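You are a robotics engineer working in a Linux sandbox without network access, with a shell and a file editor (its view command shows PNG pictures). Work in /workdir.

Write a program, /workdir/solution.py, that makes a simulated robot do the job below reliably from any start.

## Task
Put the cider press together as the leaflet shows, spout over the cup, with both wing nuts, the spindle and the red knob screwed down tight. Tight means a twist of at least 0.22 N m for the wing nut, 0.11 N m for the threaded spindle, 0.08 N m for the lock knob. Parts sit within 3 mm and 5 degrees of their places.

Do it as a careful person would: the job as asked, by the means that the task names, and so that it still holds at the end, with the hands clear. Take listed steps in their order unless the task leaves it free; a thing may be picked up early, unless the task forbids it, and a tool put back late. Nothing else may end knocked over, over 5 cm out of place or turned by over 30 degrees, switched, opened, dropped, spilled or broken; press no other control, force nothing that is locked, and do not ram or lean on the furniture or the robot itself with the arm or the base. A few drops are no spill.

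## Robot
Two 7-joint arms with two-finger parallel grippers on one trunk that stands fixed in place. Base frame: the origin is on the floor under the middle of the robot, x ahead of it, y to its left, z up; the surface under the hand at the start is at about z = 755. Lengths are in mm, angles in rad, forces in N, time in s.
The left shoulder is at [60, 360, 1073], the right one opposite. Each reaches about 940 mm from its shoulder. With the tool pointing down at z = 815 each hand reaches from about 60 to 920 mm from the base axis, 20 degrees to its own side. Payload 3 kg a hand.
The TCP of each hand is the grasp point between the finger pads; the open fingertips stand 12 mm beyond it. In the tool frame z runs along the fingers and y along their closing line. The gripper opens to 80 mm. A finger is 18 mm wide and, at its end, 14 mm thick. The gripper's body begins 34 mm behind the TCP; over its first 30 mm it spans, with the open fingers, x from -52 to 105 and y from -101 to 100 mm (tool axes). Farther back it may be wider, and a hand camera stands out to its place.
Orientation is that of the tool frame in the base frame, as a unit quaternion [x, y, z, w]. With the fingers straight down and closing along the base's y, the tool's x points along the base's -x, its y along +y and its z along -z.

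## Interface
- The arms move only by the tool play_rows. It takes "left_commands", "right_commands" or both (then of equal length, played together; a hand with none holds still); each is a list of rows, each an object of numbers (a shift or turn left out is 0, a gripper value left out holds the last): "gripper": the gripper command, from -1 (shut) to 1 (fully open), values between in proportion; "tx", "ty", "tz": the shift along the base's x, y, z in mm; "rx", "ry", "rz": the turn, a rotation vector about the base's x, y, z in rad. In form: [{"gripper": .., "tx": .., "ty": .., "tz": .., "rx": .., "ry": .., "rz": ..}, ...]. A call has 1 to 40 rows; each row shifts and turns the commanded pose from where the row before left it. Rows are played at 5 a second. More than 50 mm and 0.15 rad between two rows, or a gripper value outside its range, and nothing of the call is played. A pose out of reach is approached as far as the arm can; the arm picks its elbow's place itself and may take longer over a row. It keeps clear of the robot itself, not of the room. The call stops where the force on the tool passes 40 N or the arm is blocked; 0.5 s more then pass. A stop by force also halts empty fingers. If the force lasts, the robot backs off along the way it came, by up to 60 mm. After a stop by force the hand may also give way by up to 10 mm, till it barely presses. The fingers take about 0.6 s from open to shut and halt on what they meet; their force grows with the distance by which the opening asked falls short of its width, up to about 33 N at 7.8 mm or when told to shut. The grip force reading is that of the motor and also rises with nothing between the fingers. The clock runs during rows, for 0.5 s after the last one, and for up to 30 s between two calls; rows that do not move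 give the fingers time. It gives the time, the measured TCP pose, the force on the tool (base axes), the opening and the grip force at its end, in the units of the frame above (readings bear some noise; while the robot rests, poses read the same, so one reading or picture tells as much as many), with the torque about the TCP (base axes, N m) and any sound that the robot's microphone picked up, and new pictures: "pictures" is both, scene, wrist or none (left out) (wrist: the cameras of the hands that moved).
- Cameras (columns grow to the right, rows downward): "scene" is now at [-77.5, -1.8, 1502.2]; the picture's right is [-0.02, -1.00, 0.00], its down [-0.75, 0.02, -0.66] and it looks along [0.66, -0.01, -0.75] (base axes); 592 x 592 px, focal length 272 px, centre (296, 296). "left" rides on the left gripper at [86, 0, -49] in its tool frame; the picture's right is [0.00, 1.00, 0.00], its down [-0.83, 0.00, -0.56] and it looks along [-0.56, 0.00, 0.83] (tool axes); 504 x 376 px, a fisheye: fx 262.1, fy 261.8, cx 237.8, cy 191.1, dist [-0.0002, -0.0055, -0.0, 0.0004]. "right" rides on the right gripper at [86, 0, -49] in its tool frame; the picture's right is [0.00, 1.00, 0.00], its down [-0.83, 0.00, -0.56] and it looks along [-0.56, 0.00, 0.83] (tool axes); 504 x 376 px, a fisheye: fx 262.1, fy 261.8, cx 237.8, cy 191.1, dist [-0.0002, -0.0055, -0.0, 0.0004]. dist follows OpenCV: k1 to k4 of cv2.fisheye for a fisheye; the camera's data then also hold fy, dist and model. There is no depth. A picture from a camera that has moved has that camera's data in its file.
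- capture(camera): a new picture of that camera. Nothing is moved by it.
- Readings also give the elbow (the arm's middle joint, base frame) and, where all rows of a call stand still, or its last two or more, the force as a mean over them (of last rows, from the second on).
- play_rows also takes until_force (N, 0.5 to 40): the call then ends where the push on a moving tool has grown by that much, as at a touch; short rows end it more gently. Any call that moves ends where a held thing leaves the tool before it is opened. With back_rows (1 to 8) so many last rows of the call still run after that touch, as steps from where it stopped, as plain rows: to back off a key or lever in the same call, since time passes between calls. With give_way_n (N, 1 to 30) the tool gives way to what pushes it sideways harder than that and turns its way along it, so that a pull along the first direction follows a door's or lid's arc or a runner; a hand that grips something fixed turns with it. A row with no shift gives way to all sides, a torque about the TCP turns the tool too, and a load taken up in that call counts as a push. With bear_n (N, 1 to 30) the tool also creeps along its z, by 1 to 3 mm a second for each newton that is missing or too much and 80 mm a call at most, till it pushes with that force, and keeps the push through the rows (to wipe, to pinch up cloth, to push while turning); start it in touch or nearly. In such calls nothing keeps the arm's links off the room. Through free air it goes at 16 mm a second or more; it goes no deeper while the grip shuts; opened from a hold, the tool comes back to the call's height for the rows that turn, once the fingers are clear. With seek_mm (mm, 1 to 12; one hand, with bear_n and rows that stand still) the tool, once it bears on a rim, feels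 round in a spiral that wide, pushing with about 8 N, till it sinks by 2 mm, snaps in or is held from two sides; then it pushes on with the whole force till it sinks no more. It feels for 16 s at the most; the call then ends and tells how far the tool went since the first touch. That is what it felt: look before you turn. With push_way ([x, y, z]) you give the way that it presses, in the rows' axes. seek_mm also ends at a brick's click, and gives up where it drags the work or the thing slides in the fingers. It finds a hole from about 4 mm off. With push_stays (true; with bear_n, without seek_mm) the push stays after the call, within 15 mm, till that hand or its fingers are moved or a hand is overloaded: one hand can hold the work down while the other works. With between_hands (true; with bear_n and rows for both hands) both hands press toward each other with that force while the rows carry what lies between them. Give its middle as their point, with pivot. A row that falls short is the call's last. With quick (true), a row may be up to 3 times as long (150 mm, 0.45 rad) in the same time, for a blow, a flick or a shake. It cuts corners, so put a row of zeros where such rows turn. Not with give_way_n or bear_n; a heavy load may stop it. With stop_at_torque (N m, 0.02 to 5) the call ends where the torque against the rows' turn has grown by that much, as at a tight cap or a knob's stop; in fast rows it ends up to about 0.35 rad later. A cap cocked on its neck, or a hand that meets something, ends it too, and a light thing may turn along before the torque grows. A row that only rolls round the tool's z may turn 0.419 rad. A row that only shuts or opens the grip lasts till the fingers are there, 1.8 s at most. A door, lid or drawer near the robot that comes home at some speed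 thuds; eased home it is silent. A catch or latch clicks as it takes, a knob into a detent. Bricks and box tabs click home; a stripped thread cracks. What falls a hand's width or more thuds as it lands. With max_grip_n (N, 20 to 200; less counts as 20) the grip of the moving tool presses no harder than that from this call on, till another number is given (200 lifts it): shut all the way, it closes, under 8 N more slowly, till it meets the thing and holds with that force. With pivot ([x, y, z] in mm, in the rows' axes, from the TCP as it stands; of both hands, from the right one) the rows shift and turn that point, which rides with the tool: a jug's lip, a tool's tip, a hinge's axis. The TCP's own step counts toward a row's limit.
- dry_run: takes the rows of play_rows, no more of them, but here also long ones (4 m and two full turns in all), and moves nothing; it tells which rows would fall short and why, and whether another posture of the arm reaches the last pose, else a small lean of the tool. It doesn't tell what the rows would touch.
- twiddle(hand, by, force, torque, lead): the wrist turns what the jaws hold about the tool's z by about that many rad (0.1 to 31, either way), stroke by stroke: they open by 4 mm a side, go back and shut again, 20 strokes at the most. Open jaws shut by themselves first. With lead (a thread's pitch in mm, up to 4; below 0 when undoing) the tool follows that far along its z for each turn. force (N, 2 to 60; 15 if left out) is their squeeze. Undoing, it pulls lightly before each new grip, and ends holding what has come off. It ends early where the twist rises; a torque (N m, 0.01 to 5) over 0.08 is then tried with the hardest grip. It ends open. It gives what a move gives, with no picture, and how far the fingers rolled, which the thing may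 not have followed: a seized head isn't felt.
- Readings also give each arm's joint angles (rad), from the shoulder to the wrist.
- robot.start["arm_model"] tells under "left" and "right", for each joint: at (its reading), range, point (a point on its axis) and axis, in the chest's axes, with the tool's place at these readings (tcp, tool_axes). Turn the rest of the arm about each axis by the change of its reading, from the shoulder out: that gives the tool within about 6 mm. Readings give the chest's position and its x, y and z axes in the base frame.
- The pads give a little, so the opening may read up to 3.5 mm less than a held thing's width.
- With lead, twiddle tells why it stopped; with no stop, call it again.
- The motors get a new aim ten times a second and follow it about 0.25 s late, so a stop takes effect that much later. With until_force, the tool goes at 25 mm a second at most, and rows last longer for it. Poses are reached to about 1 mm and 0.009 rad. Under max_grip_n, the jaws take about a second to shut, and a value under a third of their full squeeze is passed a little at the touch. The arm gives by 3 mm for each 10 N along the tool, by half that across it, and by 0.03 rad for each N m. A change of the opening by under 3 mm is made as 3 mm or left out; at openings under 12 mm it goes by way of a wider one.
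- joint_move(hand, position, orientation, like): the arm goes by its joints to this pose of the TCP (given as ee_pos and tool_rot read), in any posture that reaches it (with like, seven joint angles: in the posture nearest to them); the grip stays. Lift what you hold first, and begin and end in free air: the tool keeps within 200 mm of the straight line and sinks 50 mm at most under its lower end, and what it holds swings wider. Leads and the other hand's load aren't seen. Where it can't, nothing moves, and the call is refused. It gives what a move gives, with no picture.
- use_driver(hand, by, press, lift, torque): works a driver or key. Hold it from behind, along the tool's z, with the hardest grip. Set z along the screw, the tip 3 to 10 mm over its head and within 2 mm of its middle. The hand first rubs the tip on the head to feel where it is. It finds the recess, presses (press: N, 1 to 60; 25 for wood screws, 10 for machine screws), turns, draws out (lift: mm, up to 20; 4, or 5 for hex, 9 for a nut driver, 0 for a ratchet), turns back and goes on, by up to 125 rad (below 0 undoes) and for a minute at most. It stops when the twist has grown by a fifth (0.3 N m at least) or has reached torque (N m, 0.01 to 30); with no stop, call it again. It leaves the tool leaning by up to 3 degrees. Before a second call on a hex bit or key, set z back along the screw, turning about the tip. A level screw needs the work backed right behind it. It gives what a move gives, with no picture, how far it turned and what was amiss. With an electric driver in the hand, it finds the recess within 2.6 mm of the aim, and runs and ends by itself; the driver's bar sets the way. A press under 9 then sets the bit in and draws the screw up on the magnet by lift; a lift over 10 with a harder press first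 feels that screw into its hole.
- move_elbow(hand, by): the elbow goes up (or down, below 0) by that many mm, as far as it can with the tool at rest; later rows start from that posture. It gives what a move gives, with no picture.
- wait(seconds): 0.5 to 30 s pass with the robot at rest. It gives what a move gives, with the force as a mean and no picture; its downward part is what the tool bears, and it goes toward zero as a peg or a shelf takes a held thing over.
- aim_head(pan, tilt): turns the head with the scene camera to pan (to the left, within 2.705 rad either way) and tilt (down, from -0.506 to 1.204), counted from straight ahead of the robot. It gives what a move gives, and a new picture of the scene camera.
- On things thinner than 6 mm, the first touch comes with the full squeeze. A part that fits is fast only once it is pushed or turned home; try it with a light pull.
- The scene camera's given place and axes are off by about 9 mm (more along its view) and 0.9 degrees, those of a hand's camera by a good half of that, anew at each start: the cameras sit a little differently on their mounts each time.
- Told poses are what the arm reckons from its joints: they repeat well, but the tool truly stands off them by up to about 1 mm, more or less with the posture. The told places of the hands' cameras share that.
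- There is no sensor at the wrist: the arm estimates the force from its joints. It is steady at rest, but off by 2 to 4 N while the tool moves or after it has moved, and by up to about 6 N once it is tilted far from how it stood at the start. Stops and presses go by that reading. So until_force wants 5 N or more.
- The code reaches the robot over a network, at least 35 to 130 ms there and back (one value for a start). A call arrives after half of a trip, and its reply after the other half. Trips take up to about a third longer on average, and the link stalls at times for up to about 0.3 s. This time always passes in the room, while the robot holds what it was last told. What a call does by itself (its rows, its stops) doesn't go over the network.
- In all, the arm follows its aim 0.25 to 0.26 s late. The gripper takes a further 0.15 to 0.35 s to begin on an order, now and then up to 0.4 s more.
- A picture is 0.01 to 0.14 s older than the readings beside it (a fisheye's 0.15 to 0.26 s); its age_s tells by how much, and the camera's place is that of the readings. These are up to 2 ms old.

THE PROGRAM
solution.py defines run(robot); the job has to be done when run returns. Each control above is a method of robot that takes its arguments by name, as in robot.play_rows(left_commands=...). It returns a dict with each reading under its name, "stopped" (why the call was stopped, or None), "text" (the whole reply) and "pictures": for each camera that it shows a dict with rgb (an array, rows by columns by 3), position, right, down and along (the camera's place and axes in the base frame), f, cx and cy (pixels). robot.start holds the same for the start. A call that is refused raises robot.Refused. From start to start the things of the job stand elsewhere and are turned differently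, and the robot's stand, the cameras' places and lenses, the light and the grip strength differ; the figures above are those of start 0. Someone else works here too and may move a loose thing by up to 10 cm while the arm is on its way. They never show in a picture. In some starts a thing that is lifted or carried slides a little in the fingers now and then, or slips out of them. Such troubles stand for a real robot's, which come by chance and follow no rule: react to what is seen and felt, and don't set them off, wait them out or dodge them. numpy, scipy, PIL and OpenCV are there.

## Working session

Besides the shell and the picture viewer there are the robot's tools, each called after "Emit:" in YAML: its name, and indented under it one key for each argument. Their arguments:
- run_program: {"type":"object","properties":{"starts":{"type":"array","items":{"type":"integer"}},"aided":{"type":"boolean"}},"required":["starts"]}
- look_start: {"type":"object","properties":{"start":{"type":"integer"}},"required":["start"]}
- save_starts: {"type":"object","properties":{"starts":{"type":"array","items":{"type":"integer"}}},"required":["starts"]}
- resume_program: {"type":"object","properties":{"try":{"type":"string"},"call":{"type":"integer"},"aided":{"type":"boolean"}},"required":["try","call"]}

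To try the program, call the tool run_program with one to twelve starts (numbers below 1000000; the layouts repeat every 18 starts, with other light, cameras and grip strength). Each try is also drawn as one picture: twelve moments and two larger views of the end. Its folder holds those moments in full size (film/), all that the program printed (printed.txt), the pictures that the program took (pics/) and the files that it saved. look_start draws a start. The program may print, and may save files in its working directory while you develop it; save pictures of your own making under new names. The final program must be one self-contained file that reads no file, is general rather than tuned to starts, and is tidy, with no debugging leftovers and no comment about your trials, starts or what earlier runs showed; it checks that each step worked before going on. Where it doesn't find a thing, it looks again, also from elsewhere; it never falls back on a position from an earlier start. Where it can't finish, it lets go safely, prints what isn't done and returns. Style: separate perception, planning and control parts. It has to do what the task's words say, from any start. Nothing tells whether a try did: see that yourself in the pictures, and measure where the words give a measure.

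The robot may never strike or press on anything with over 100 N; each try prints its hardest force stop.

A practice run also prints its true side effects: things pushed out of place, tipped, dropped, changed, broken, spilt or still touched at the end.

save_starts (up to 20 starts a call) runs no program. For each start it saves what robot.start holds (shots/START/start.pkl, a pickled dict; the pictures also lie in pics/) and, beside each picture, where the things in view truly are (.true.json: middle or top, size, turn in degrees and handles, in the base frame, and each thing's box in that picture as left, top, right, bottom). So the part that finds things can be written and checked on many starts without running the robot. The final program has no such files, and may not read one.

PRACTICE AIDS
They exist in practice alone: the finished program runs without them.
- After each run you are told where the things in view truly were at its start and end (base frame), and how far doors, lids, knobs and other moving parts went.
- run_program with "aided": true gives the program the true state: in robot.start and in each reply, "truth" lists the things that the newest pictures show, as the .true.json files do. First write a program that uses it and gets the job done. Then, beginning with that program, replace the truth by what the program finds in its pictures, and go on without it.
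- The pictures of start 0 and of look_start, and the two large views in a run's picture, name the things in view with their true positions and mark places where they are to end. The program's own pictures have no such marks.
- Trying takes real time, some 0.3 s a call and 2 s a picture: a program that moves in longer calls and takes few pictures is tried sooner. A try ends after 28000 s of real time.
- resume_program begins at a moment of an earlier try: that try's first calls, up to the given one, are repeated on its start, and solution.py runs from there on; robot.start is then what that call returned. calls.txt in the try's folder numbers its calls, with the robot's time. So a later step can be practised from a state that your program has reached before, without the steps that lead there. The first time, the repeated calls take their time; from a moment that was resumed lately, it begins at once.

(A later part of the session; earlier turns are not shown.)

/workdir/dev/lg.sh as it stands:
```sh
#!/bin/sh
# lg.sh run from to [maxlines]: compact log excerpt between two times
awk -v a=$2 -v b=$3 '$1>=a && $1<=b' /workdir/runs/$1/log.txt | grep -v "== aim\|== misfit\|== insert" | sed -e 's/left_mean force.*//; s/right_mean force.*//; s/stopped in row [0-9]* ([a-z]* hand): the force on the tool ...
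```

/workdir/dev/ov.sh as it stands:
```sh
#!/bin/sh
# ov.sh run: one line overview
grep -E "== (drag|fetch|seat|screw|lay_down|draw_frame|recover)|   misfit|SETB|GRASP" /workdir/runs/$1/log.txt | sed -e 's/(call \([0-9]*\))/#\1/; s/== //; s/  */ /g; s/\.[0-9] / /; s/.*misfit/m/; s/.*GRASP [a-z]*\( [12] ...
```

View /workdir/runs/037_start31/film.png

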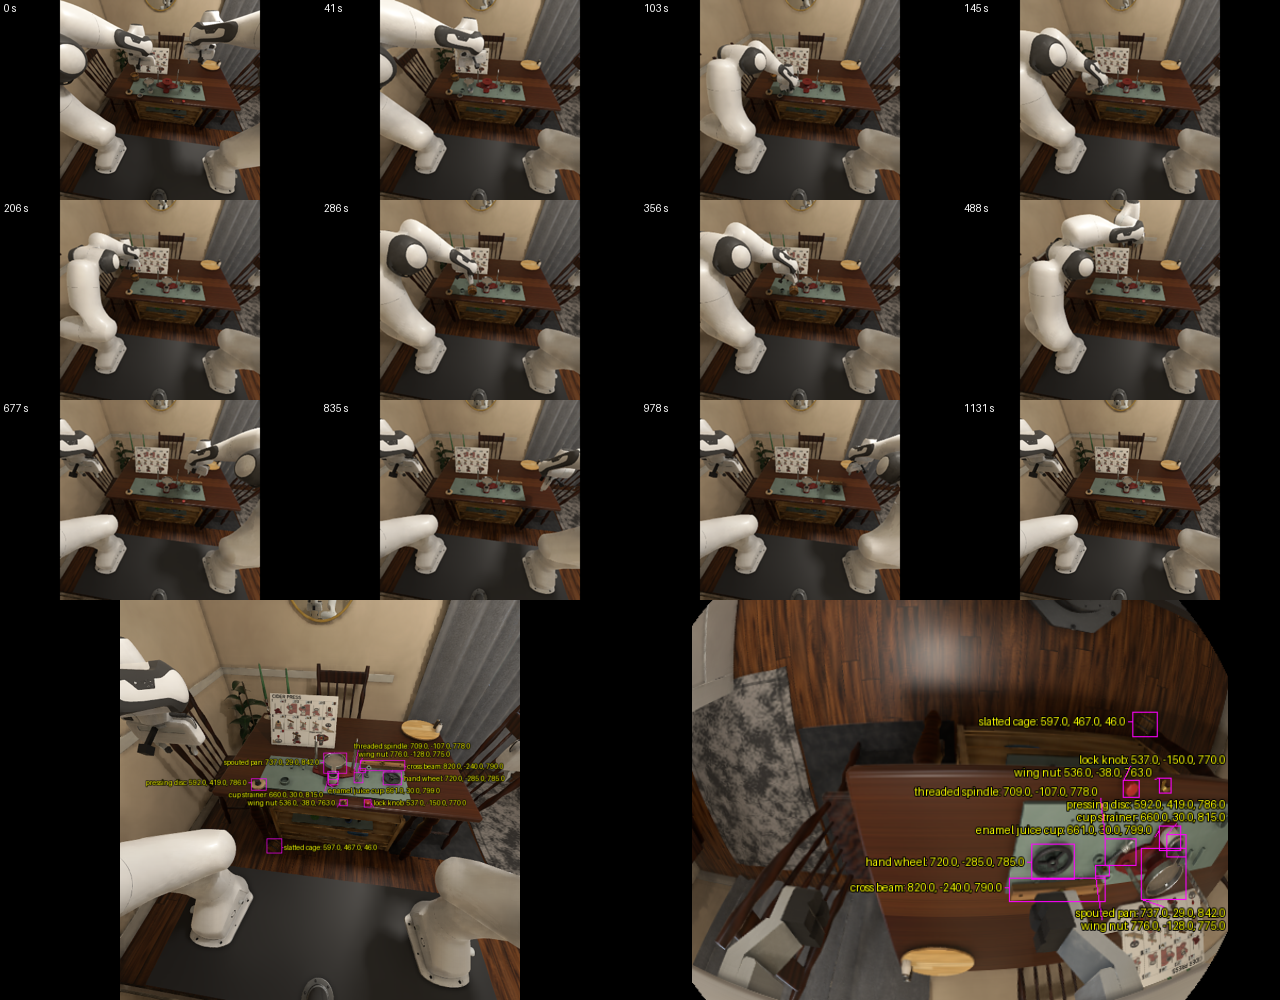

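```bash
cd /workdir; cat src/d2_grasp.py
```

```text
# ======================================================================================
# Planning: grasps, and where and how a held part is set down
# ======================================================================================

APPROACH, HOVER, RETREAT = 70.0, 24.0, 55.0
TIGHT_PLAY = 5.5


@dataclass
class Grasp:
    """A way to take a part; grasps with the same `style` hold it alike."""
    tool: np.ndarray
    held: np.ndarray  # the part's pose in the tool frame once the fingers have shut
    width: float
    opening: float
    cost: float
    style: tuple
    posture: np.ndarray = None  # at the beginning of the approach
    way_out: list = None


@dataclass
class Setting:
    """A way to set a held part down."""
    part: np.ndarray
    posture: np.ndarray  # while the part hovers over its place
    cost: float


@dataclass
class Stance:
    """One arm as it stands, with its room when a part is in it and when that is gone."""
    side: str
    posture: np.ndarray
    room: Room
    emptied: Room


def pinched(shape, in_tool, opening, depth=11.5):
    """The points of a shape that lie between the pads, in the tool frame."""
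    points = carry(in_tool, shape.cloud)
    x, y, z = points.T
    return points[(abs(x) < 9) & (abs(y) < opening / 2) & (z > -6) & (z < depth)]


def width_of(points):
    return np.ptp(points[:, 1]) if len(points) else 0.0


def crowding(room, tools, opening):
    """The cost of the room that is left round the fingers and round the hand, at the worst of these poses."""
    cost = 0
    for tool in tools:
        fingers, hand = room.hand_gaps(tool, opening)
        if fingers < 1.0 or hand < 4 or room.tip_gap(tool, opening) < 0:
            return np.inf
        cost = max(cost, 5 / fingers + 20 / hand)
    return cost


def off_the_floor(room, tool, opening):
    return moved(tool, max(0.3 - room.tip_gap(tool, opening), 0) * Z)


def proper_grasps(room, name, pose, slants=(0,), play=TIGHT_PLAY):
    """The grasps that the part's grip allows as it lies; a slant (in degrees) tips the closing axis."""
    grip, shape, up = GRIPS[kind_of(name)], shape_of(name), pose[2, :3]
    level = wrapped(np.arctan2(up[1], up[0]) + np.pi / 2 - np.arctan2(grip.closing[1], grip.closing[0]), np.pi)
    level = np.clip(level, -grip.give * DEG, grip.give * DEG) if norm(up[:2]) > 0.1 else 0.0
    leans, opening = range(-grip.most_lean, grip.most_lean + 1, 10), grip.width + grip.play
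    for spin, lean, flip, slant in itertools.product(grip.spins, leans, (0, 1), slants):
        pads = pose @ turn(Z, spin * DEG + level) @ tool_pose(grip.contact, -Z, grip.closing)
        pads = pads @ turn(Y, lean * DEG) @ turn(Z, flip * np.pi)
        tool = pads @ turn(X, slant * DEG) @ shift(0, 0, -grip.inset)
        if abs(pads[2, 1]) > 0.2 or tool[2, 2] > -0.55:
            continue
        raised = off_the_floor(room, tool, grip.width + play)
        rise = raised[2, 3] - tool[2, 3]
        held = inverse(moved(pads, rise * Z) @ shift(0, 0, -grip.inset)) @ pose
        firm, edge, beyond = (width_of(pinched(shape, held, opening, depth)) for depth in (9, 11.5, 14))
        if abs(edge - grip.width) < 3.5 and beyond - edge < 0.8 and rise < 6:
            cost = 3 * (edge - firm > 1.5) + 0.3 * rise + 6 * abs(tool[2, 1]) + 3 * (1 + tool[2, 2])
            style = (lean, flip, spin if kind_of(name) == "pan" else 0)
            yield Grasp(raised, held, edge, opening, cost + 0.8 * abs(lean) / grip.most_lean, style)


def slanted_grasps(room, name, pose):
    for play in (TIGHT_PLAY, GRIPS[kind_of(name)].play):
        yield from proper_grasps(room, name, pose, (10, -10, 18, -18), play)


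def any_grasps(room, name, pose, daring=False):
    """Pinches from above for a part in whatever attitude it lies; `daring` adds shallow and doubtful ones."""
    most_doubt, depths = (1.2, (28, 7, 3)) if daring else (0, (28,))
    shape = shape_of(name)
    cloud = carry(pose, shape.points)
    along = pose[:3, 2] if abs(pose[2, 2]) < 0.9 else pose[:3, 0]
    yaws = np.arctan2(along[1], along[0]) + np.arange(36) * 10 * DEG
    aside = np.array([0, 0.15, -0.15, 0.4, -0.4, 0.65, -0.65, 0.9, -0.9]) * shape.radius
    leans, slants = (0, 15, -15, 30, -30, 45, -45), (0, 12, -12)
    for yaw, offset, lean, slant, depth in itertools.product(yaws, aside, leans, slants, depths):
        middle = cloud.mean(0) + offset * heading(yaw)
        heights = cloud[abs((cloud - middle) @ heading(yaw)) < 9, 2]
        if not len(heights):
            continue
        tool = shift(*middle[:2], max(heights.mean(), heights.max() - depth)) @ turn(Z, yaw) @ DOWN
        tool = tool @ turn(X, slant * DEG) @ turn(Y, lean * DEG) @ shift(0, 0, -4)
        points = pinched(shape, inverse(tool) @ pose, 4 * shape.radius)
        width = width_of(points)
        if not 2 < width < WIDE_OPEN - TIGHT_PLAY or wobble(points) > most_doubt:
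            continue
        opening = min(width + 11, WIDE_OPEN)
        tool = off_the_floor(room, tool @ shift(0, points[:, 1].min() + width / 2), width + TIGHT_PLAY)
        held = inverse(tool) @ pose
        points = pinched(shape, held, opening, 10)
        if abs(width_of(points) - width) < 1.5:
            narrowest = min(width_of(pinched(shape, shift(*by) @ held, opening, 10)) for by in (4 * X, -4 * X, 1.5 * Z))
            doubt = wobble(points) + 0.3 * max(width - 0.8 - narrowest, 0)
            cost = 0.15 * abs(offset) + 0.04 * abs(lean) + 0.15 * abs(slant) + 0.1 * abs(width - 12) + 7 / depth
            if narrowest > 2 and doubt <= most_doubt:
                yield Grasp(tool, held, width, opening, cost + 10 * doubt, (yaw, offset, lean, slant, depth))


def wobble(points):
    """How much pads that shut on these points would narrow their grip by turning them a little."""
    x, y, z = points.T
    turned = [np.ptp(y + 0.12 * way) for way in (x, -x)] + [np.ptp(y + 0.12 * way) + 0.9 for way in (z, -z)]
    return max(np.ptp(y) - 0.1 - min(turned), 0)


def rubbing(room, points, way):
    """How much a part's points come near other things while it makes a series of shifts."""
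    starts = np.cumsum([np.zeros(3), *way], axis=0)
    passed = [start + share * step for start, step in zip(starts, way)
              for share in np.linspace(0, 1, int(norm(step) / 4) + 1)]
    gaps = room.tree.query(np.concatenate([points[::3] + by for by in passed]), distance_upper_bound=3)[0]
    return (gaps < 2.2).sum() / len(points[::3])


def ways_out(room, name, pose):
    """Shifts that take a part from its place into free air, those that rub least on other things first."""
    points = carry(pose, shape_of(name).cloud)
    lift = np.clip(room.floor + 85 - points[:, 2].min(), 55, 90)
    ways = [[lift * Z], [lift * pose[:3, 2] * np.sign(pose[2, 2]), 20 * Z]][:1 + (abs(pose[2, 2]) > 0.8)]
    ways += [[8 * Z, length * heading(yaw), lift * Z] for length in (20, 50) for yaw in np.arange(12) * 30 * DEG]
    return sorted(ways, key=lambda way: rubbing(room, points, way) + 0.001 * norm(way).sum() + 0.03 * len(way))[:4]


def clear_way_out(room, posture, tool, opening, ways):
    """The first of the ways along which the arm can go from a grasp; or None."""
    for way in ways:
        q, pose = posture, tool
        for step in way:
            passed = [moved(pose, share * step) for share in (0.3, 0.6, 1)]
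            pose = passed[-1]
            q = room.arm.follow(q, pose) if np.isfinite(crowding(room, passed, opening)) else None
            if q is None or room.arm_gap(q) < 10:
                break
        else:
            return way
    return None


def best_grasp(stance, grasps, ways, onward_cost, bound=np.inf):
    """The cheapest grasp under `bound`, counting what it costs to go on with it; or None."""
    room, arm = stance.room, stance.room.arm
    grasps = [g for g in grasps if any(np.isfinite(crowding(room, [g.tool], opening))
                                       for opening in (g.opening, g.width + TIGHT_PLAY))]
    postures, strains = arm.postures([grasp.tool @ shift(0, 0, -APPROACH) for grasp in grasps], stance.posture)
    costs = strains + [grasp.cost for grasp in grasps]
    best, onward = None, {}
    for k in np.argsort(costs):
        grasp = grasps[k]
        if costs[k] + onward.get(grasp.style, 0) + 1.0 >= bound:
            continue
        passed = [grasp.tool @ shift(0, 0, -back) for back in (0, 9, 20, 45, APPROACH)]
        cost, opening = min((costs[k] + cramp + crowding(room, passed, opening), opening)
                            for opening, cramp in ((grasp.opening, 0), (grasp.width + TIGHT_PLAY, 0.7)))
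        down = arm.follow(postures[k], grasp.tool) if cost < bound else None
        if down is None or min(room.arm_gap(postures[k]), room.arm_gap(down)) < 10:
            continue
        way = clear_way_out(stance.emptied, down, grasp.tool, grasp.width, ways)
        if way is None:
            continue
        if grasp.style not in onward:
            onward[grasp.style] = onward_cost(grasp)
        cost += onward[grasp.style] + 0.5 * arm.strain(down) + 3 * (way is not ways[0])
        if cost < bound:
            best, bound = replace(grasp, opening=opening, cost=cost, posture=postures[k], way_out=way), cost
    return best


def seat_of(name, things):
    """The pose in which a part is let go, before any thread draws it down."""
    seat = SEATS[name]
    return things[seat.host] @ shift(*seat.place) @ shift(0, 0, seat.travel)


def seat_poses(name, things):
    return [seat_of(name, things) @ turn(Z, yaw) for yaw in np.arange(0, 6.28, SEATS[name].period or 15 * DEG)]


def best_setting(room, poses, in_tool, opening, rise, posture=None):
    """The cheapest way to lower a held part into one of the poses from `rise` above it; or None."""
    arm = room.arm
    tools = [off_the_floor(room, pose @ inverse(in_tool), opening) for pose in poses]
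    postures, costs = arm.postures([moved(tool, rise * Z) for tool in tools], posture)
    costs += [4 * max(-tool[2, 0], 0) for tool in tools]  # a low camera sees little of the place
    costs += [0.5 * (tool @ in_tool - pose)[2, 3] for tool, pose in zip(tools, poses)]  # the part would fall this far
    best = None
    for k in np.argsort(costs):
        tool, bound = tools[k], best.cost if best else np.inf
        if costs[k] + 0.5 >= bound:
            break
        passed = [moved(tool, up * Z) for up in (0, rise / 2, rise)] + [tool @ shift(0, 0, -RETREAT)]
        cost = costs[k] + crowding(room, passed, opening)
        down = arm.follow(postures[k], tool) if cost < bound else None
        away = None if down is None else arm.follow(down, passed[-1])
        if away is not None and min(room.arm_gap(q) for q in (postures[k], down, away)) > 10:
            best = Setting(poses[k], postures[k], cost)
    return best


def resting_poses(room, name, pose, board, shoulders, count=6):
    """Poses, on free spots of the board that both arms reach well, for a part in its present attitude."""
    shape = shape_of(name)
    spots = carry(board, [(x, y, 0) for x in range(-100, 101, 20) for y in range(-360, 361, 20)])
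    free = cKDTree(room.cloud[:, :2]).query(spots[:, :2])[0] - shape.radius
    stretch = np.max([norm(spots - shoulder) for shoulder in shoulders], axis=0)
    poses = []
    for spot in spots[np.argsort(0.1 * stretch - np.minimum(free, 45) + 100 * (free < 8))[:count]]:
        for yaw in np.arange(8) * 45 * DEG:
            turned = turn(Z, yaw) @ pose
            foot = np.r_[carry(turned, shape.middle)[:2], carry(turned, shape.hull)[:, 2].min()]
            poses.append(moved(turned, spot - foot))
    return poses


def seating_tool(tool, held, seat, period):
    """The tool pose that puts a held part on its seat, turning it as little as may be."""
    part = tool @ held
    yaw = yaw_of(inverse(seat) @ aligning(part[:3, 2], seat[:3, 2]) @ part)
    return seat @ turn(Z, yaw - wrapped(yaw, period) if period else yaw) @ inverse(held)


def untried(grasps, failed):
    """The grasps that are unlike all of the tool poses that have failed."""
    return [grasp for grasp in grasps if not any(
        norm((grasp.tool - tool)[:3, 3]) < 5 and abs(grasp.tool[:3, 1] @ tool[:3, 1]) > np.cos(8 * DEG)
        and angle_between(grasp.tool[:3, 2], tool[:3, 2]) < 15 * DEG for tool in failed)]


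def choose_grasp(name, things, stances, failed, daring=False):
    """The best stance and grasp for a part, and whether that will seat it or only shift it to a free spot."""
    pose, shoulders = things[name], [stance.room.arm.shoulder for stance in stances]
    ways = ways_out(stances[0].emptied, name, pose)
    seats = seat_poses(name, things), SEATS[name].lead_in + HOVER
    spots = resting_poses(stances[0].emptied, name, pose, things["board"], shoulders), HOVER
    for grasps_of, places in ((proper_grasps, seats), (slanted_grasps, seats), (proper_grasps, spots),
                              (partial(any_grasps, daring=daring), spots)):
        best = None
        for stance in stances:
            def onward_cost(grasp):
                setting = best_setting(stance.emptied, places[0], grasp.held, grasp.opening, places[1])
                return setting.cost if setting else np.inf

            grasps = untried(grasps_of(stance.room, name, pose), failed)
            grasp = best_grasp(stance, grasps, ways, onward_cost, best[1].cost if best else np.inf)
            best = (stance, grasp, places is seats) if grasp else best
        if best:
            return best
    return None


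@dataclass
class Drag:
    """A way to draw a low part out of a corner, with a fingertip on its top."""
    tool: np.ndarray
    opening: float
    way: np.ndarray
    posture: np.ndarray  # at the beginning of the approach
    cost: float


def drag_ways(room, points):
    """Level shifts that take a part's points away from tall things, with their costs, cheapest first."""
    tall = cKDTree(room.cloud[room.cloud[:, 2] > room.floor + 45, :2])
    ways = np.array([length * heading(yaw) for length in (20, 35, 55) for yaw in np.arange(24) * 15 * DEG])
    here, there = (np.minimum(tall.query((points.mean(0) + by)[..., :2])[0], 70) for by in (0, ways))
    costs = 0.3 * (here - there) + [20 * rubbing(room, points, [way]) + 5 * (room.floor_gap(points + way).min() < -2)
                                    for way in ways]
    return [(ways[k], costs[k]) for k in np.argsort(costs) if there[k] > here + 5]


def touching_poses(room, point):
    """Poses of the open hand that put a fingertip on a point, with their costs."""
    tips = box_outlines(hand_boxes(WIDE_OPEN)[:2])
    for yaw, lean, slant in itertools.product(range(0, 360, 10), range(-42, 43, 7), (8, 16, 24, 32, 39)):
        for side in (1, -1):
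            tool = turn(Z, yaw * DEG) @ DOWN @ turn(X, side * slant * DEG) @ turn(Y, lean * DEG)
            corners = carry(tool, tips)
            tool = moved(tool, point - corners[corners[:, 2] < corners[:, 2].min() + 0.1].mean(0))
            cost = 8 * (1 + tool[2, 2]) + crowding(room, [tool], WIDE_OPEN)
            if np.isfinite(cost):
                yield tool, cost


def plan_drag(stance, name, pose):
    """The cheapest drag for a part that no grasp can reach; or None."""
    room, arm, points = stance.emptied, stance.room.arm, carry(pose, shape_of(name).cloud)
    best, ways = None, drag_ways(room, points)
    if not ways or points[:, 2].min() > room.floor + 2 * BOARD_THICK:
        return None
    touches = list(touching_poses(room, points[points[:, 2] > points[:, 2].max() - 0.7].mean(0)))
    postures, costs = arm.postures([tool @ shift(0, 0, -APPROACH) for tool, _ in touches], stance.posture)
    costs += [cost for _, cost in touches]
    for k in np.argsort(costs)[:min(np.isfinite(costs).sum(), 150)]:
        tool = touches[k][0]
        down, back = arm.follow(postures[k], tool), -APPROACH * tool[:3, 2]
        if down is None or not clear_way_out(room, down, tool, WIDE_OPEN, [[0.1 * Z, back]]):
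            continue
        for way, way_cost in ways:
            if best and costs[k] + way_cost >= best.cost:
                break
            if clear_way_out(room, down, tool, WIDE_OPEN, [[way, 5 * Z, back]]):
                best = Drag(tool, WIDE_OPEN, way, postures[k], costs[k] + way_cost)
    return best


def turning_posture(arm, name, pose, margin=0.0):
    """The posture over a part that is to be screwed, late in a stroke, and its cost; `margin` adds reach."""
    place = carry(pose, (0, 0, TURNINGS[kind_of(name)].height + HOVER))
    place += margin * unit((place - arm.shoulder) * (1, 1, 0))
    postures, costs = arm.postures([shift(*place) @ turn(Z, yaw) @ DOWN for yaw in np.arange(4) * 90 * DEG])
    return np.r_[postures[costs.argmin(), :6], arm.stroke_end - 0.8 * arm.clockwise], costs.min()


def strokes_needed(name):
    """How many strokes take a part down its thread."""
    return int(np.ceil(2 * np.pi * SEATS[name].travel / SEATS[name].pitch / (0.95 * TURNINGS[kind_of(name)].stroke)))


def pull_needed(arms, things):
    """The shift of the frame that lets an arm screw over its middle with the hand upright."""
    frame = things["frame"]
    arm = min(arms, key=lambda arm: norm(arm.shoulder - frame[:3, 3]))
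    knob = frame @ shift(0, 0, SHOULDER_Z + SEATS["wheel"].place[2] + SEATS["knob"].place[2] + SEATS["knob"].travel)
    if np.isfinite(turning_posture(arm, "knob", knob, 4)[1]):
        return np.zeros(3)
    toward = unit((arm.shoulder - frame[:3, 3]) * (1, 1, 0))
    enough = (by for by in range(10, 46, 5) if np.isfinite(turning_posture(arm, "knob", knob, 20 - by)[1]))
    return next(enough, 46) * toward


def in_the_way(name, things, pull):
    """Whether a loose part would be pushed or hemmed in by the frame if that were drawn nearer."""
    frames = [moved(things["frame"], share * pull) for share in (0, 0.5, 1)]
    posts = np.concatenate([carry(frame, [(0, -POST_Y, 0), (0, POST_Y, 0)]) for frame in frames])
    foot = cKDTree(np.concatenate([carry(frame, SHAPES["frame"].cloud)[:, :2] for frame in frames[1:]]))
    points = carry(things[name], shape_of(name).cloud)
    return norm((posts - points.mean(0))[:, :2]).min() < 65 or foot.query(points[:, :2])[0].min() < 2


def off_seat(name, things, depth=0.0):
    """How far a part is from sitting `depth` down its thread, in mm and in rad."""
    off = inverse(seat_of(name, things) @ shift(0, 0, -depth)) @ things[name]
    middle, period = shape_of(name).middle * Z, SEATS[name].period
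    return norm(carry(off, middle) - middle), max(tilt_of(off), abs(wrapped(yaw_of(off), period)) if period else 0)


def depth_on_thread(name, things):
    """How far down its thread a part would be at its height."""
    return np.clip((seat_of(name, things) - things[name])[2, 3], 0, SEATS[name].travel)


def on_seat(name, things, depth=0.0, loose=False):
    """A part's pose squared to its seat, `depth` down its thread; a `loose` one keeps its sideways offset."""
    seat, period = seat_of(name, things), SEATS[name].period
    off = inverse(seat) @ things[name]
    yaw = yaw_of(righted(off))
    aside = carry(off, shape_of(name).middle * Z)[:2] * loose
    return seat @ shift(*aside, -depth) @ turn(Z, yaw - wrapped(yaw, period) if period else yaw)
```

```bash
cd /workdir; sh dev/lg.sh 037_start31 211 340 90 170
```

```text
 211.4 [57] find cage p[35, 36] [814.8 414.4 804.5] y-13.0 t0.0 c1.4 e0.54 s0.7
 211.4 GRASP cage left seat=True cost3.2 [0 1 0] w8.5 o26.5 out[[0.0, 0.0, 73.0]]
 214.5 #147 play l -> [806.6 401.5 938.4] F[-1.1 -0.5 0.3] Tz0.15 o26.5 
 215.5 #148 join l -> [788.7 411. 919.6] F[-0.5 1. 0.5] Tz0.25 o26.5 Q[-0.009, 0.677, -0.035, 1.499, -0.201, 0.887, -1.719]
 216.5 #149 join l -> [772.6 413.2 904.8] F[-0.7 0.7 -0.2] Tz0.19 o26.5 Q[-0.08, 0.689, 0.009, 1.492, -0.01, 0.962, -1.597]
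 217.6 [58] track cage p[37] [814.7 414.3 804.3] y-12.5 t0.2 c1.0 e0.51 s0.7
 218.8 #152 play l [-0.4 -0.2 -41.2] -> [771.7 412.9 863.1] F[-1.5 0.3 1.2] Tz0.2 o26.5
 219.8 [59] track cage p[38] [814.6 414.6 804.3] y-12.8 t0.2 c1.1 e0.52 s0.6
 221.6 #155 play l [0.3 0.6 -29.3] until_force -> [772.3 413.2 834.5] F[0.3 -1.5 2.3] Tz0.37 o26.5
 222.8 #156 play l -> [772.5 413.2 834.4] F[1.8 -1.4 2.] Tz0.25 o8.5 
 224.1 #157 play l [0. 0. 73.1] -> [772.3 413.4 907.2] F[-0.2 0. -4.3] Tz0.01 o8.5
 225.1 [60] held cage p[39] [814.4 414.7 876.] y-12.6 t0.3 c0.8 e0.51 s0.5
 225.1 == seat cage (call 159)
 227.4 #160 join l -> [728.2 181.6 1052.6] F[2.5 5.4 -15.] Tz0.46 o0.0 Q[0.173, 0.48, 0.106, 1.435, -0.019, 1.26, -1.114] stopped (left hand): the held thing left the too
 227.4 SETBACK a move was stopped: stopped (left hand): the held thing left the tool; the commanded pose is now the measured one
 227.4 == recover (call 160)
 229.9 #162 play l -> [712.3 145.3 1116.8] F[-1.5 -0.9 0.5] Tz0.06 o13.9 
 229.9 == fetch cage (call 162)
 231.1 #163 join l -> [719.4 212.7 998.5] F[1.7 -0.1 0.8] Tz0.16 o13.9 Q[0.18, 0.452, 0.047, 1.63, -0.023, 1.058, -0.813]
 235.3 #166 join l -> [693.4 116. 998.6] F[-0.5 1.8 2.5] Tz0.15 o13.9 Q[0.363, 0.463, 0.007, 1.613, -0.003, 1.066, 0.894]
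 236.4 [61] find cage p[40, 41] [623.9 217.9 812.9] y-74.6 t90.0 c1.2 e0.58 s0.5
 241.0 #169 join l -> [593. 201.3 943.3] F[0. -1.2 -0.1] Tz0.07 o13.9 Q[0.307, 0.19, -0.017, 2.178, 0.003, 0.771, 0.81]
 245.2 #172 join l -> [606.1 248.9 943.3] F[0.2 0.1 1.4] Tz0.08 o13.9 Q[0.166, 0.195, 0.035, 2.171, -0.007, 0.778, -0.843]
 246.2 [62] find cage p[42, 43] [624. 217.9 813.1] y-74.9 t90.0 c1.4 e0.60 s0.7
 246.2 GRASP cage left seat=False cost16.3 [1.8 23.6 15. 0. 28.] w73.3 o80.0 out[[0.0, 0.0, 73.0]]
 251.9 #175 play l -> [606.1 248.8 943.3] F[0.3 0.1 1.5] Tz0.08 o79.6 
 254.3 #176 join l -> [607.4 247.6 920.3] F[-1.1 0.5 0.8] Tz0.19 o79.6 Q[0.237, 0.23, -0.061, 2.201, 0.248, 0.691, 0.372]
 256.6 #177 join l -> [612.8 259.5 900.7] F[-0.5 -0.4 1.] Tz0.11 o79.6 Q[0.325, 0.267, -0.176, 2.231, 0.513, 0.599, 1.576]
 257.7 [63] track cage p[44] [624.1 218.4 812.8] y-74.5 t89.9 c1.3 e0.65 s0.5
 258.9 #180 play l [2.8 -9.4 -39.6] -> [616.2 250.6 860.3] F[-0.1 1. 1.8] Tz0.07 o79.6
 259.9 [64] track cage p[45] [624.1 218.7 812.7] y-75.1 t90.0 c1.2 e0.62 s0.4
 261.7 #183 play l [1.7 -7.6 -28.7] until_force -> [617.6 242.6 831.8] F[-0.8 -0.4 4.] Tz0.08 o79.6
 263.4 #184 play l -> [617.4 242.6 831.6] F[-0.5 -0.3 4.] Tz0.05 o74.8 
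 264.7 #185 play l [0. 0. 73.] -> [617.5 242.4 905.5] F[-0.6 0.5 -4.] Tz0.05 o74.8
 265.8 [65] held cage p[46] [624.7 218.1 886.1] y-75.1 t90.1 c0.7 e0.57 s0.4
 265.8 == lay_down cage (call 187)
 267.9 #188 join l -> [609. 192.9 856.8] F[0.6 1.9 -2.5] Tz0.03 o74.8 Q[0.545, 0.396, -0.262, 2.185, 0.639, 0.532, 1.593]
 269.9 #189 play l [-0.1 -0.8 -34.2] until_force -> [608.5 192.5 832.2] F[-0.6 0.8 -2.1] Tz0.21 o74.8 TOUCH
 270.8 #190 play l -> [608.6 192.4 832.4] F[-0.5 0.2 0.6] Tz0.21 o79.9 
 272.7 #191 play l [-3.6 12.7 53.4] -> [605.4 203.9 885.5] F[0.7 2.6 1.] Tz-0.14 o79.9
 272.7 == fetch cage (call 191)
 274.0 #192 join l -> [593.1 169.2 911.1] F[0.3 1.6 2.8] Tz0.03 o79.9 Q[0.445, 0.265, -0.126, 2.182, 0.278, 0.672, 1.267]
 275.4 #193 join l -> [584.6 150.9 943.] F[-1.1 0.1 2.4] Tz-0.04 o79.9 Q[0.349, 0.215, 0.031, 2.145, -0.01, 0.782, 0.909]
 279.6 #196 join l -> [597.9 198.6 942.8] F[-1.6 -1. 1.4] Tz0.08 o79.9 Q[0.197, 0.208, 0.096, 2.155, -0.026, 0.782, -0.738]
 280.6 [66] find cage p[47, 48] [614.8 171.1 813.1] y-75.5 t90.0 c1.4 e0.59 s0.7
 280.6 GRASP cage left seat=False cost16.6 [1.8 23.6 15. 0. 28.] w73.3 o80.0 out[[0.0, 0.0, 73.0]]
 286.0 #199 play l -> [597.9 198.6 942.7] F[-1.5 -0.9 1.4] Tz0.06 o79.9 
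 288.3 #200 join l -> [598.8 198.1 918.9] F[-1.1 0.7 1.1] Tz0.32 o79.9 Q[0.328, 0.241, -0.065, 2.19, 0.265, 0.689, 0.443]
 290.7 #201 join l -> [604.3 212.4 900.] F[-1.2 -0.6 1.2] Tz0.19 o79.9 Q[0.471, 0.272, -0.232, 2.232, 0.539, 0.585, 1.632]
 291.7 [67] track cage p[49] [614.8 171.6 812.9] y-75.5 t90.1 c1.2 e0.66 s0.5
 292.7 #204 play l [2.2 -9.2 -38.8] -> [606.9 203.2 861.9] F[0.8 -0.8 0.] Tz0.03 o79.9
 293.8 [68] track cage p[50] [615.1 171.9 812.8] y-75.8 t90.2 c1.2 e0.60 s0.4
 295.6 #207 play l [1.6 -6.9 -29.3] until_force -> [608. 196.4 832.4] F[-0.9 1.8 2.3] Tz0.09 o79.9
 297.3 #208 play l -> [608.3 196.7 832.1] F[-0.5 2.1 2.2] Tz0.16 o74.8 
 298.6 #209 play l [0. 0. 73.] -> [607.9 196.8 905.5] F[-0.8 0.5 -3.8] Tz-0.04 o74.8
 299.6 [69] held cage p[51] [615. 171.6 885.5] y-74.7 t89.7 c0.8 e0.57 s0.4
 299.6 == lay_down cage (call 211)
 300.9 #212 join l -> [608.7 193. 857.1] F[0.3 0.4 -4.3] Tz0.2 o74.8 Q[0.506, 0.386, -0.22, 2.199, 0.654, 0.501, 1.56]
 302.8 #213 play l [-0. 0.1 -34.2] until_force -> [609.1 192.9 832.2] F[-0.2 2.1 0.1] Tz0.11 o74.8 TOUCH
 303.9 #214 play l -> [609.1 192.8 832.3] F[-0.1 2. 3.] Tz0.07 o79.9 
 305.1 #215 play l [-4.1 13.6 53.1] -> [604.9 206.1 884.8] F[0. 0.3 0.7] Tz0.14 o79.9
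 305.1 == fetch cage (call 215)
 306.4 #216 join l -> [592.8 169. 910.7] F[-1.3 1.1 -0.8] Tz0.18 o79.9 Q[0.419, 0.264, -0.101, 2.187, 0.288, 0.665, 1.248]
 307.6 #217 join l -> [585.9 151.1 942.2] F[-0.5 2.3 1.1] Tz0.2 o79.9 Q[0.332, 0.218, 0.047, 2.142, -0.016, 0.784, 0.911]
 311.8 #220 join l -> [598.9 198.4 942.4] F[0.8 2.3 1.4] Tz0.12 o79.9 Q[0.185, 0.211, 0.108, 2.152, -0.031, 0.782, -0.733]
 312.8 [70] find cage p[52, 53] [616.4 167.1 813.4] y-74.5 t89.5 c1.4 e0.61 s0.7
 312.8 GRASP cage left seat=False cost17.5 [1.8 23.6 45. 0. 28.] w73.4 o80.0 out[[0.0, 0.0, 73.0]]
 318.3 #223 play l -> [598.8 198.2 942.3] F[0.8 2.3 1.5] Tz0.13 o79.9 
 319.6 #224 join l -> [589.3 204.1 921.2] F[-0.4 0.1 0.8] Tz0.19 o79.9 Q[0.147, 0.236, 0.094, 2.182, 0.298, 0.773, -0.34]
 320.9 #225 join l -> [586.4 211. 904.5] F[-2. 0.5 0.9] Tz0.12 o79.9 Q[0.105, 0.262, 0.08, 2.208, 0.63, 0.77, 0.049]
 322.1 #226 join l -> [590.6 222.1 892.7] F[-1.4 0.5 0.6] Tz0.21 o79.9 Q[0.065, 0.286, 0.068, 2.236, 0.953, 0.763, 0.443]
 323.4 #227 join l -> [598.5 240.8 880.9] F[-1.6 0.5 0.4] Tz0.1 o79.9 Q[0.017, 0.311, 0.061, 2.264, 1.285, 0.754, 0.829]
 324.4 [71] track cage p[54] [616.5 167.7 813.] y-74.3 t89.5 c1.0 e0.49 s0.4
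 325.5 #230 play l [6.3 -26.1 -28.5] -> [604.3 214.3 853.] F[0.5 0.4 0.2] Tz0.0 o79.9
 326.5 [72] track cage p[55] [616.6 167.8 812.7] y-74.4 t89.4 c1.1 e0.59 s0.4
 328.4 #233 play l [5.9 -20.8 -21.9] until_force -> [610.3 193.9 830.6] F[-0.7 0. -1.] Tz0.18 o79.9
 330.0 #234 play l -> [610.4 194. 830.9] F[0.3 0.6 -0.2] Tz0.16 o74.8 
 331.4 #235 play l [0. 0. 73.] -> [610.5 193.8 903.5] F[-2.6 0.1 -4.1] Tz0.08 o74.8
 332.4 [73] held cage p[56] [617.4 167.8 885.3] y-73.5 t88.9 c0.7 e0.59 s0.4
 332.4 == lay_down cage (call 237)
 333.6 #238 join l -> [609.9 173.5 855.8] F[-2.2 1.6 -3.] Tz0.32 o74.8 Q[0.099, 0.414, 0.133, 2.183, 1.363, 0.634, 0.845]
 335.5 #239 play l [-0.9 0.2 -33.6] until_force -> [608. 173.8 831.2] F[-0.5 -0.1 -3.] Tz0.13 o74.8 TOUCH
 336.7 #240 play l -> [609.2 173.9 831.3] F[-1.4 -1. -0.7] Tz0.16 o79.9 
 337.8 #241 play l [-9.9 37.1 39.4] -> [599. 210.9 870.9] F[-1.9 -0.1 -0.8] Tz0.08 o79.9
 337.8 == fetch cage (call 241)
 339.1 #242 join l -> [588. 183.5 886.] F[-0.4 0.6 -0.4] Tz0.16 o79.9 Q[0.12, 0.307, 0.096, 2.227, 0.988, 0.705, 0.726]
```

```bash
cd /workdir; sh dev/lg.sh 037_start20 360 420 50 170; echo; sh dev/ov.sh 037_start23 | cut -c1-4000 | tr '|' '\n' | tail -42 | tr '\n' '|'
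```

```text
 361.0 [91] find beam p[59, 60] [870.1 -290.4 788.7] y-0.1 t0.2 c1.7 e0.61 s1.2
 361.0 [92] track wheel p[59, 60] [770. -335.3 784.2] y29.9 t0.7 c1.9 e0.60 s1.1
 361.0 [93] track spindle p[59, 60] [784.4 -204.7 819.5] y-0.8 t0.6 c0.9 e0.54 s0.7
 361.0 [94] track nut 2 p[59, 60] [737.5 -212.9 775.1] y-21.6 t89.8 c1.5 e0.56 s1.2
 361.0 GRASP beam right seat=True cost5.8 [0 1 0] w35.8 o50.8 out[[0.0, 0.0, 66.0]]
 365.7 #262 play r -> [868.7 -292.1 992.5] F[-2. 0.5 -1.7] Tz0.03 o51.0 
 367.8 #263 join r -> [856.6 -291.3 857.3] F[-0.7 0.4 -1.2] Tz0.11 o51.0 Q[0.086, 0.976, 0.005, 1.161, -0.031, 0.827, -1.459] stops so far: 1, the hardest at 40 N
 368.8 [95] track beam p[61] [870. -290.3 788.9] y0.0 t0.2 c1.7 e0.65 s0.7
 370.1 #266 play r [7.6 0. -39.2] -> [864.5 -291.2 818.3] F[-0.2 0.7 -1.] Tz0.06 o51.0 stops so far: 1, the hardest at 40 N
 371.2 [96] track beam p[62] [870.2 -290.1 788.8] y0.1 t0.4 c1.2 e0.57 s0.5
 373.3 #269 play r [5.1 0.3 -29.9] until_force -> [869.1 -291. 787.4] F[-1.4 0. -2.3] Tz0.02 o51.0 stops so far: 1, the hardest at 40 N
 375.0 #270 play r -> [869.1 -290.9 789.4] F[-2.8 -0.1 0.3] Tz0.05 o36.2 
 376.6 #271 play r [0. 0. 66.1] -> [869.1 -291.1 853.7] F[-0.3 0.1 -2.6] Tz0.0 o35.9 stops so far: 1, the hardest at 40 N
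 377.6 [97] held beam p[63] [869.4 -290.2 855.8] y0.2 t9.8 c1.1 e0.76 s0.3
 377.6 == seat beam (call 273)
 379.5 #274 join r -> [829.4 -160.8 1033.4] F[-0.1 -0.1 -0.2] Tz0.03 o0.6 Q[0.225, 0.857, 0.058, 0.895, -0.056, 1.285, -1.323] heard: thud stops so far: 1, the hardest at
 379.5 SETBACK a move was stopped: stopped (right hand): the held thing left the tool; the commanded pose is now the measured one
 379.5 == recover (call 274)
 382.3 #276 play r -> [828.3 -160.7 1033.4] F[0.1 -0.4 -0.4] Tz0.03 o14.0 
 382.3 == fetch beam (call 276)
 383.9 #277 join r -> [790.5 -225.8 982.6] F[1.1 -1. -0.6] Tz0.05 o14.0 Q[0.166, 0.705, 0.023, 1.258, -0.016, 1.175, -0.86] stops so far: 1, the hardest at 40 N
 388.5 #280 join r -> [827.2 -160.7 997.2] F[-1.9 1. -0.2] Tz0.03 o14.0 Q[0.164, 0.668, 0.134, 1.407, -0.271, 0.712, -2.714] stops so far: 1, the hardest at 40 N
 389.6 [98] find beam p[64, 65] [861.3 -144. 781.8] y-170.6 t179.9 c1.5 e0.64 s1.1
 389.6 [99] track wheel p[64, 65] [769.6 -335.7 784.6] y30.0 t0.3 c1.9 e0.59 s1.1
 389.6 [100] track spindle p[64, 65] [784.9 -205.3 819.7] y-1.0 t0.2 c1.3 e0.63 s0.6
 389.6 [101] track nut 2 p[64, 65] [737.2 -213.4 775.4] y-19.5 t90.8 c0.7 e0.55 s1.2
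 389.6 GRASP beam None
 389.6 == drag beam (call 282)
 389.6 GRASP beam None
 389.6 SETBACK the beam cannot be grasped as it lies
 389.6 == recover (call 282)
 414.8 #284 play r -> [827.2 -160.8 997.1] F[-1.8 1. -0.2] Tz0.04 o14.0 
 414.8 == fetch beam (call 284)
 416.0 #285 join r -> [859.8 -145. 986.9] F[-1.6 -0.9 -0.1] Tz0.18 o14.0 Q[0.215, 0.822, 0.094, 1.168, -0.232, 0.796, -2.74] stops so far: 1, the hardest at 40 N

1077 fetch knob #735|G right cost3.2 [-20 1 0] w30.1 o45.0|1102 seat knob #754|1104 SETBACK a move was stopped: stopped (right hand): the held thing left the tool; the commanded pose is now the measured one|1104 recover #755|1107 fetch knob #757|G None|1125 drag knob #770|1167 fetch knob #784|G left seat=False cost14.8 [ 3.6 7.1 45. 0. 28. ] w30.2 o35.7|1217 lay_down knob #815|1226 fetch knob #821|G left seat=False cost7.6 [ 0.8 0. -15. 0. 28. ] w30.2 o41.2|1270 lay_down knob #844|1276 fetch knob #848|G left seat=False cost7.6 [ 0.7 0. -15. 0. 28. ] w30.2 o41.2|1325 lay_down knob #872|1331 fetch knob #876|G left seat=False cost8.3 [ 0.9 -2.7 -15. 0. 28. ] w30.5 o41.5|1376 lay_down knob #899|1382 fetch knob #903|G left seat=False cost7.5 [ 0.8 0. -15. 0. 28. ] w30.2 o41.2|1426 lay_down knob #926|1432 fetch knob #930|G left seat=False cost7.7 [ 0.8 0. -15. 0. 28. ] w30.0 o41.0|1481 lay_down knob #953|1487 fetch knob #957|G left seat=False cost7.7 [ 0.8 0. -15. 0. 28. ] w30.1 o41.1|1532 lay_down knob #980|1538 fetch knob #984|G left seat=False cost7.6 [ 0.8 0. -15. 0. 28. ] w30.0 o41.0|1584 lay_down knob #1007|1590 fetch knob #1011|G left seat=False cost7.6 [ 0.8 0. -15. 0. 28. ] w30.1 o41.1|1639 lay_down knob #1034|1645 fetch knob #1038|G left seat=False cost7.7 [ 7.1 0. -15. 0. 28. ] w30.0 o41.0|1693 lay_down knob #1061|1699 fetch knob #1065|G left seat=False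 cost7.8 [ 7.1 0. -15. 0. 28. ] w30.3 o41.3|1745 lay_down knob #1089||
```

```bash
cd /workdir; cat src/b_models.py
```

```text
# ======================================================================================
# Models: the parts (origin on the axis at the underside, z up) and the hand
# ======================================================================================

def ring_of(mesh, count):
    return [mesh.at(turn(Z, k * 2 * np.pi / count)) for k in range(count)]


def arc(x, y, radius, first, last, count):
    return [(x + radius * np.cos(a), y + radius * np.sin(a)) for a in np.linspace(first, last, count)]


POST_Y, SHOULDER_Z, STUD_TOP = 100.0, 190.0, 221.0
BEAM_TOP, BUSH_TOP = 22.0, 29.2
PRESS_HEIGHT = 245.0
CUP_X = -90.2
BOARD_HALF, BOARD_THICK = np.array([135.0, 400.0]), 12.0
TABLE_Z = 755.0
FRAME_ON_BOARD = np.array([35.5, 0.0, 0.0])
STAND_AT, STAND_TOP = (20.0, -185.0), 64.0
PLATE = [(52.5, -51), (52.5, 51), (26, 117), (12, 122), (-12, 122), (-26, 117)]

SHAPES = {
    "board": Shape(box(-135, 135, -400.3, 400.3, -9, -2.2, "board"), spacing=20),
    "stands": Shape(
        *[tube(6.6, 13.8, low, high, "board", 16).at(shift(*STAND_AT)) for low, high in ((0, 10.5), (56, STAND_TOP))],
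        box(31, 38.6, -190.7, -179.3, 0, STAND_TOP - 0.1, "board"),
        tube(21.2, 23.5, 0, 20, "board").at(shift(-85, 255)),
        *[rod(2.8, 0, 8, "board", 12).at(shift(x, y)) for x, y in ((-85, -120), (-85, -200), (-95, -290))]),
    "frame": Shape(
        prism(PLATE + [(-x, -y) for x, y in PLATE], 0, 10.9, "paint"),
        prism([(-45, -32.8), (-45, 32.8), (-105, 32.8), (-114.4, 30.5), (-121, 23.7), (-122.9, 14.1), (-122.9, -3),
               (-120, -15.3), (-112.9, -24.9), (-103.3, -31.2), (-92, -32.8)], 0, 10.4, "paint"),
        tube(26.7, 30.1, 5.1, 14.9, "paint").at(shift(CUP_X)),
        lathe([(0, 5), (42.5, 5), (28, 29), (28, 56), (54.2, 56), (54.2, 67.5), (0, 67.5)], "paint", 32),
        box(-20.6, 20.6, -20.6, 20.6, 67, 67.6, "paint"),
        *ring_of(rod(12.7, 5, 19.8, "paint", 16).at(shift(0, POST_Y)), 2),
        *ring_of(lathe([(0, 15), (6.8, 15), (6.8, SHOULDER_Z), (3.7, SHOULDER_Z), (3.7, STUD_TOP), (0, STUD_TOP)],
                       "steel", 16).at(shift(0, POST_Y)), 2)),
    "cup": Shape(
        lathe([(0, 0), (22.5, 0), (25, 2.5), (25, 39.9), (21.5, 39.9), (21.5, 4.6), (0, 4.6)], "enamel", 32),
        spacing=3),
    "strainer": Shape(
        lathe([(0, 0), (5.8, 1), (13, 6), (20, 18), (27.7, 18), (27.7, 26.1), (20.2, 26.1), (19, 18), (12, 7.5),
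               (0, 3)], "steel", 32), spacing=2.5),
    "pan": Shape(
        lathe([(0, 7.3), (59.8, 7.3), (59.8, 25.3), (56.3, 25.3), (56.3, 10.4), (0, 10.4)], "steel", 32),
        box(-20, 20, -20, 20, 0, 7.5, "steel"),
        box(-87.1, -55, -11.2, 11.2, 7.3, 9, "steel"),
        *[box(-87.1, -58, y - 0.6, y + 0.6, 9, 25.3, "steel") for y in (-10.6, 10.6)],
        *ring_of(box(47, 53, -2.8, 2.8, 9.9, 16, "steel").at(turn(Z, 45 * DEG)), 4)),
    "cage": Shape(
        lathe([(0, 0), (44.7, 0), (45.5, 74.8), (38.4, 74.8), (38.4, 51.3), (0, 51.3)], "oak", 32),
        *[tube(44, 45.9, low, low + 8.8, "iron", 32) for low in (9.5, 54.6)]),
    "disc": Shape(
        rod(36.8, 0, 10, "beech", 32),
        lathe([(0, 9), (16.8, 9), (16.8, 10.6), (12.8, 12.3), (12.8, 36), (0, 36)], "iron"), spacing=3),
    "beam": Shape(
        box(-17.9, 17.9, -121.9, 121.9, 0, BEAM_TOP, "beech"),
        tube(6.3, 14.6, 21, BUSH_TOP, "brass"),
        *ring_of(rod(5.0, 21, BEAM_TOP + 0.1, "iron", 16).at(shift(0, POST_Y)), 2)),
    "nut": Shape(
        tube(4.5, 8.2, 0, 11, "brass", 16),
        *ring_of(prism([(7.4, 2.3), (12.5, 2.3), (20.5, 12.1), (19.9, 18.1), (17.4, 20.8), (12.1, 19.5), (7.4, 10.3)],
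                       -1.6, 1.6, "brass").at(turn(X, 90 * DEG)), 2), spacing=1.6),
    "spindle": Shape(
        lathe([(0, 0), (3.5, 0), (5.3, 2.1), (5.3, 60.5), (0, 60.5)], "thread", 16),
        lathe([(0, 60.2), (13, 60.2), (13, 78.2), (4.6, 78.2), (4.6, 90), (3.2, 90), (3.2, 99.5), (0, 99.5)],
              "nickel", 16), spacing=2.2),
    "wheel": Shape(
        lathe(arc(41.9, 5.9, 5.9, -np.pi, np.pi, 11), "iron", 32),
        tube(5.5, 12.8, 0, 11.8, "iron"),
        *ring_of(box(8, 40, -3.2, 3.2, 2.5, 9.3, "iron"), 3), spacing=3),
    "knob": Shape(
        lathe([(0, 0), (9, 0), (9, 12), (11.5, 12), (15, 13), (15, 24.3), (12.8, 27.3), (7, 29.3), (0, 30)], "red"),
        spacing=2),
}

# The turn about z after which a part looks the same again (0: any turn).
PERIODS = {"board": 2 * np.pi, "frame": 2 * np.pi, "pan": 2 * np.pi, "beam": np.pi, "nut": np.pi,
           "wheel": 2 * np.pi / 3}


@dataclass
class Seat:
    """Where a part belongs on its host."""
    host: str
    place: tuple
    lead_in: float  # how far the part slides in after it has first met the press
    period: float = 0.0  # of the turns about z at which it fits (0: at any)
    pitch: float = 0.0  # of its thread, if it is screwed on
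    travel: float = 0.0  # how far the thread then draws it down
    hidden: bool = False  # from the hand's camera by the part itself


# In the leaflet's order.
SEATS = {
    "cup": Seat("frame", (CUP_X, 0, 11.5), 2),
    "strainer": Seat("cup", (0, 0, 22), 18),
    "pan": Seat("frame", (0, 0, 61.8), 7, period=2 * np.pi),
    "cage": Seat("pan", (0, 0, 10.7), 15),
    "disc": Seat("cage", (0, 0, 53.5), 22),
    "beam": Seat("frame", (0, 0, SHOULDER_Z), 31, period=np.pi, hidden=True),
    "nut 1": Seat("frame", (0, -POST_Y, SHOULDER_Z + BEAM_TOP), 1.5, pitch=1.25, travel=7.5),
    "nut 2": Seat("frame", (0, POST_Y, SHOULDER_Z + BEAM_TOP), 1.5, pitch=1.25, travel=7.5),
    "spindle": Seat("beam", (0, 0, -25), 45, pitch=1.75, travel=10),
    "wheel": Seat("beam", (0, 0, 53.2), 21),
    "knob": Seat("wheel", (0, 0, 13), 2, pitch=1.25, travel=7.4),
}


@dataclass
class Grip:
    """A way to hold a part: the pads meet it about `contact`, closing along an axis that `spins` turn about z."""
    contact: tuple
    closing: np.ndarray
    width: float
    spins: tuple  # in degrees, as are the next two
    give: float  # how far a spin may be altered to make the closing axis level
    most_lean: int  # of the fingers from the part's axis, about the closing axis
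    inset: float = 5.0  # of the contact beyond the TCP
    play: float = 15.0  # added to the width for going on and off


ROUND = tuple(range(0, 180, 15))
GRIPS = {
    "frame": Grip((CUP_X, 0, 6), Y, 65.6, (0,), 0, 30, 5, 13),
    "cup": Grip((0, 0, 26), Y, 50, ROUND, 90, 90),
    "strainer": Grip((0, 0, 22.5), Y, 55.4, ROUND, 90, 90, 6),
    "pan": Grip((58, 0, 19), X, 4.5, (0, 20, -20, 70, -70, 90, -90, 110, -110, 118, -118, 153, -153), 0, 20, 6, 18),
    "cage": Grip((42, 0, 63), X, 7.5, tuple(range(0, 360, 15)), 90, 30, 4, 19),
    "disc": Grip((0, 0, 27), Y, 25.6, ROUND, 90, 70),
    "beam": Grip((0, 0, 11), X, 35.8, (0,), 0, 40, 3),
    "nut": Grip((0, 0, 14.5), X, 40.5, (0,), 35, 120, 4, 11),
    "spindle": Grip((0, 0, 69), Y, 26, ROUND, 90, 90, 3),
    "wheel": Grip((17.5, 0, 6), X, 60.6, (0, 120, 240), 0, 20, 7, 10),
    "knob": Grip((0, 0, 19.5), Y, 30, ROUND, 90, 110, 4),
}


@dataclass
class Turning:
    """How the fingers screw a part down from above."""
    height: float  # of the TCP over the part's underside
    width: float
    opening: float  # for turning back
    stroke: float


TURNINGS = {
    "nut": Turning(16, 16, 50, np.pi),
    "spindle": Turning(75, 26, 36, 4.6),
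    "knob": Turning(23, 30, 40, 4.6),
}


def kind_of(name):
    return name.split()[0]


def shape_of(name):
    return SHAPES[kind_of(name)]


CAMERA_ON_TOOL = pose_of(Rotation.from_rotvec([-0.4677, -0.4679, 1.5199]).as_matrix(), (86, 0, -49))
WIDE_OPEN = 80.0


def hand_boxes(opening):
    """The hand as boxes (low corner, high corner) in the tool frame; the first four are the fingers."""
    y = opening / 2
    return np.array([
        [(-9, y, -7), (9, y + 14, 12)], [(-9, -y - 14, -7), (9, -y, 12)],
        [(-10.5, y + 5, -34), (10.5, y + 25, -7)], [(-10.5, -y - 25, -34), (10.5, -y - 5, -7)],
        [(-20.5, -102, -50), (20.5, 102, -34)], [(-25, -102, -68), (25, 102, -50)], [(-30, -102, -150), (30, 102, -68)],
        [(-52, -19, -92), (-25, 19, -48)], [(72, -15, -76), (106, 15, -39)], [(25, -6, -92), (76, 6, -56)],
        [(-44, -44, -200), (44, 44, -90)]], float)


def finger_shape(opening):
    """What the hand's camera sees of the fingers."""
    side = turn(Z, 90 * DEG) @ turn(X, 90 * DEG)
    finger = [box(-9, 9, 0, 8.9, -5.4, 9.8, "pad"),
              prism([(8.9, -5.4), (14, -5.4), (13.8, 9.2), (8.9, 9.2)], -9.5, 9.5, "hand").at(side),
              prism([(8.9, -5.4), (15.5, -20.1), (24, -20.1), (14, -5.4)], -10, 10, "hand").at(side)]
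    return Shape(*[m for mesh in finger for m in ring_of(mesh.at(shift(0, opening / 2)), 2)], spacing=10)


def hand_shape(opening):
    """What hides things from the hand's camera."""
    y = opening / 2
    finger = [box(-9.8, 9.8, y - 0.3, y + 15, -6.3, 11, "hand"), box(-11, 11, y + 7, y + 27, -36, -6, "hand")]
    return Shape(*[m for mesh in finger for m in ring_of(mesh, 2)], box(-24, 24, -103, 103, -100, -32, "hand"),
                 spacing=30)
```

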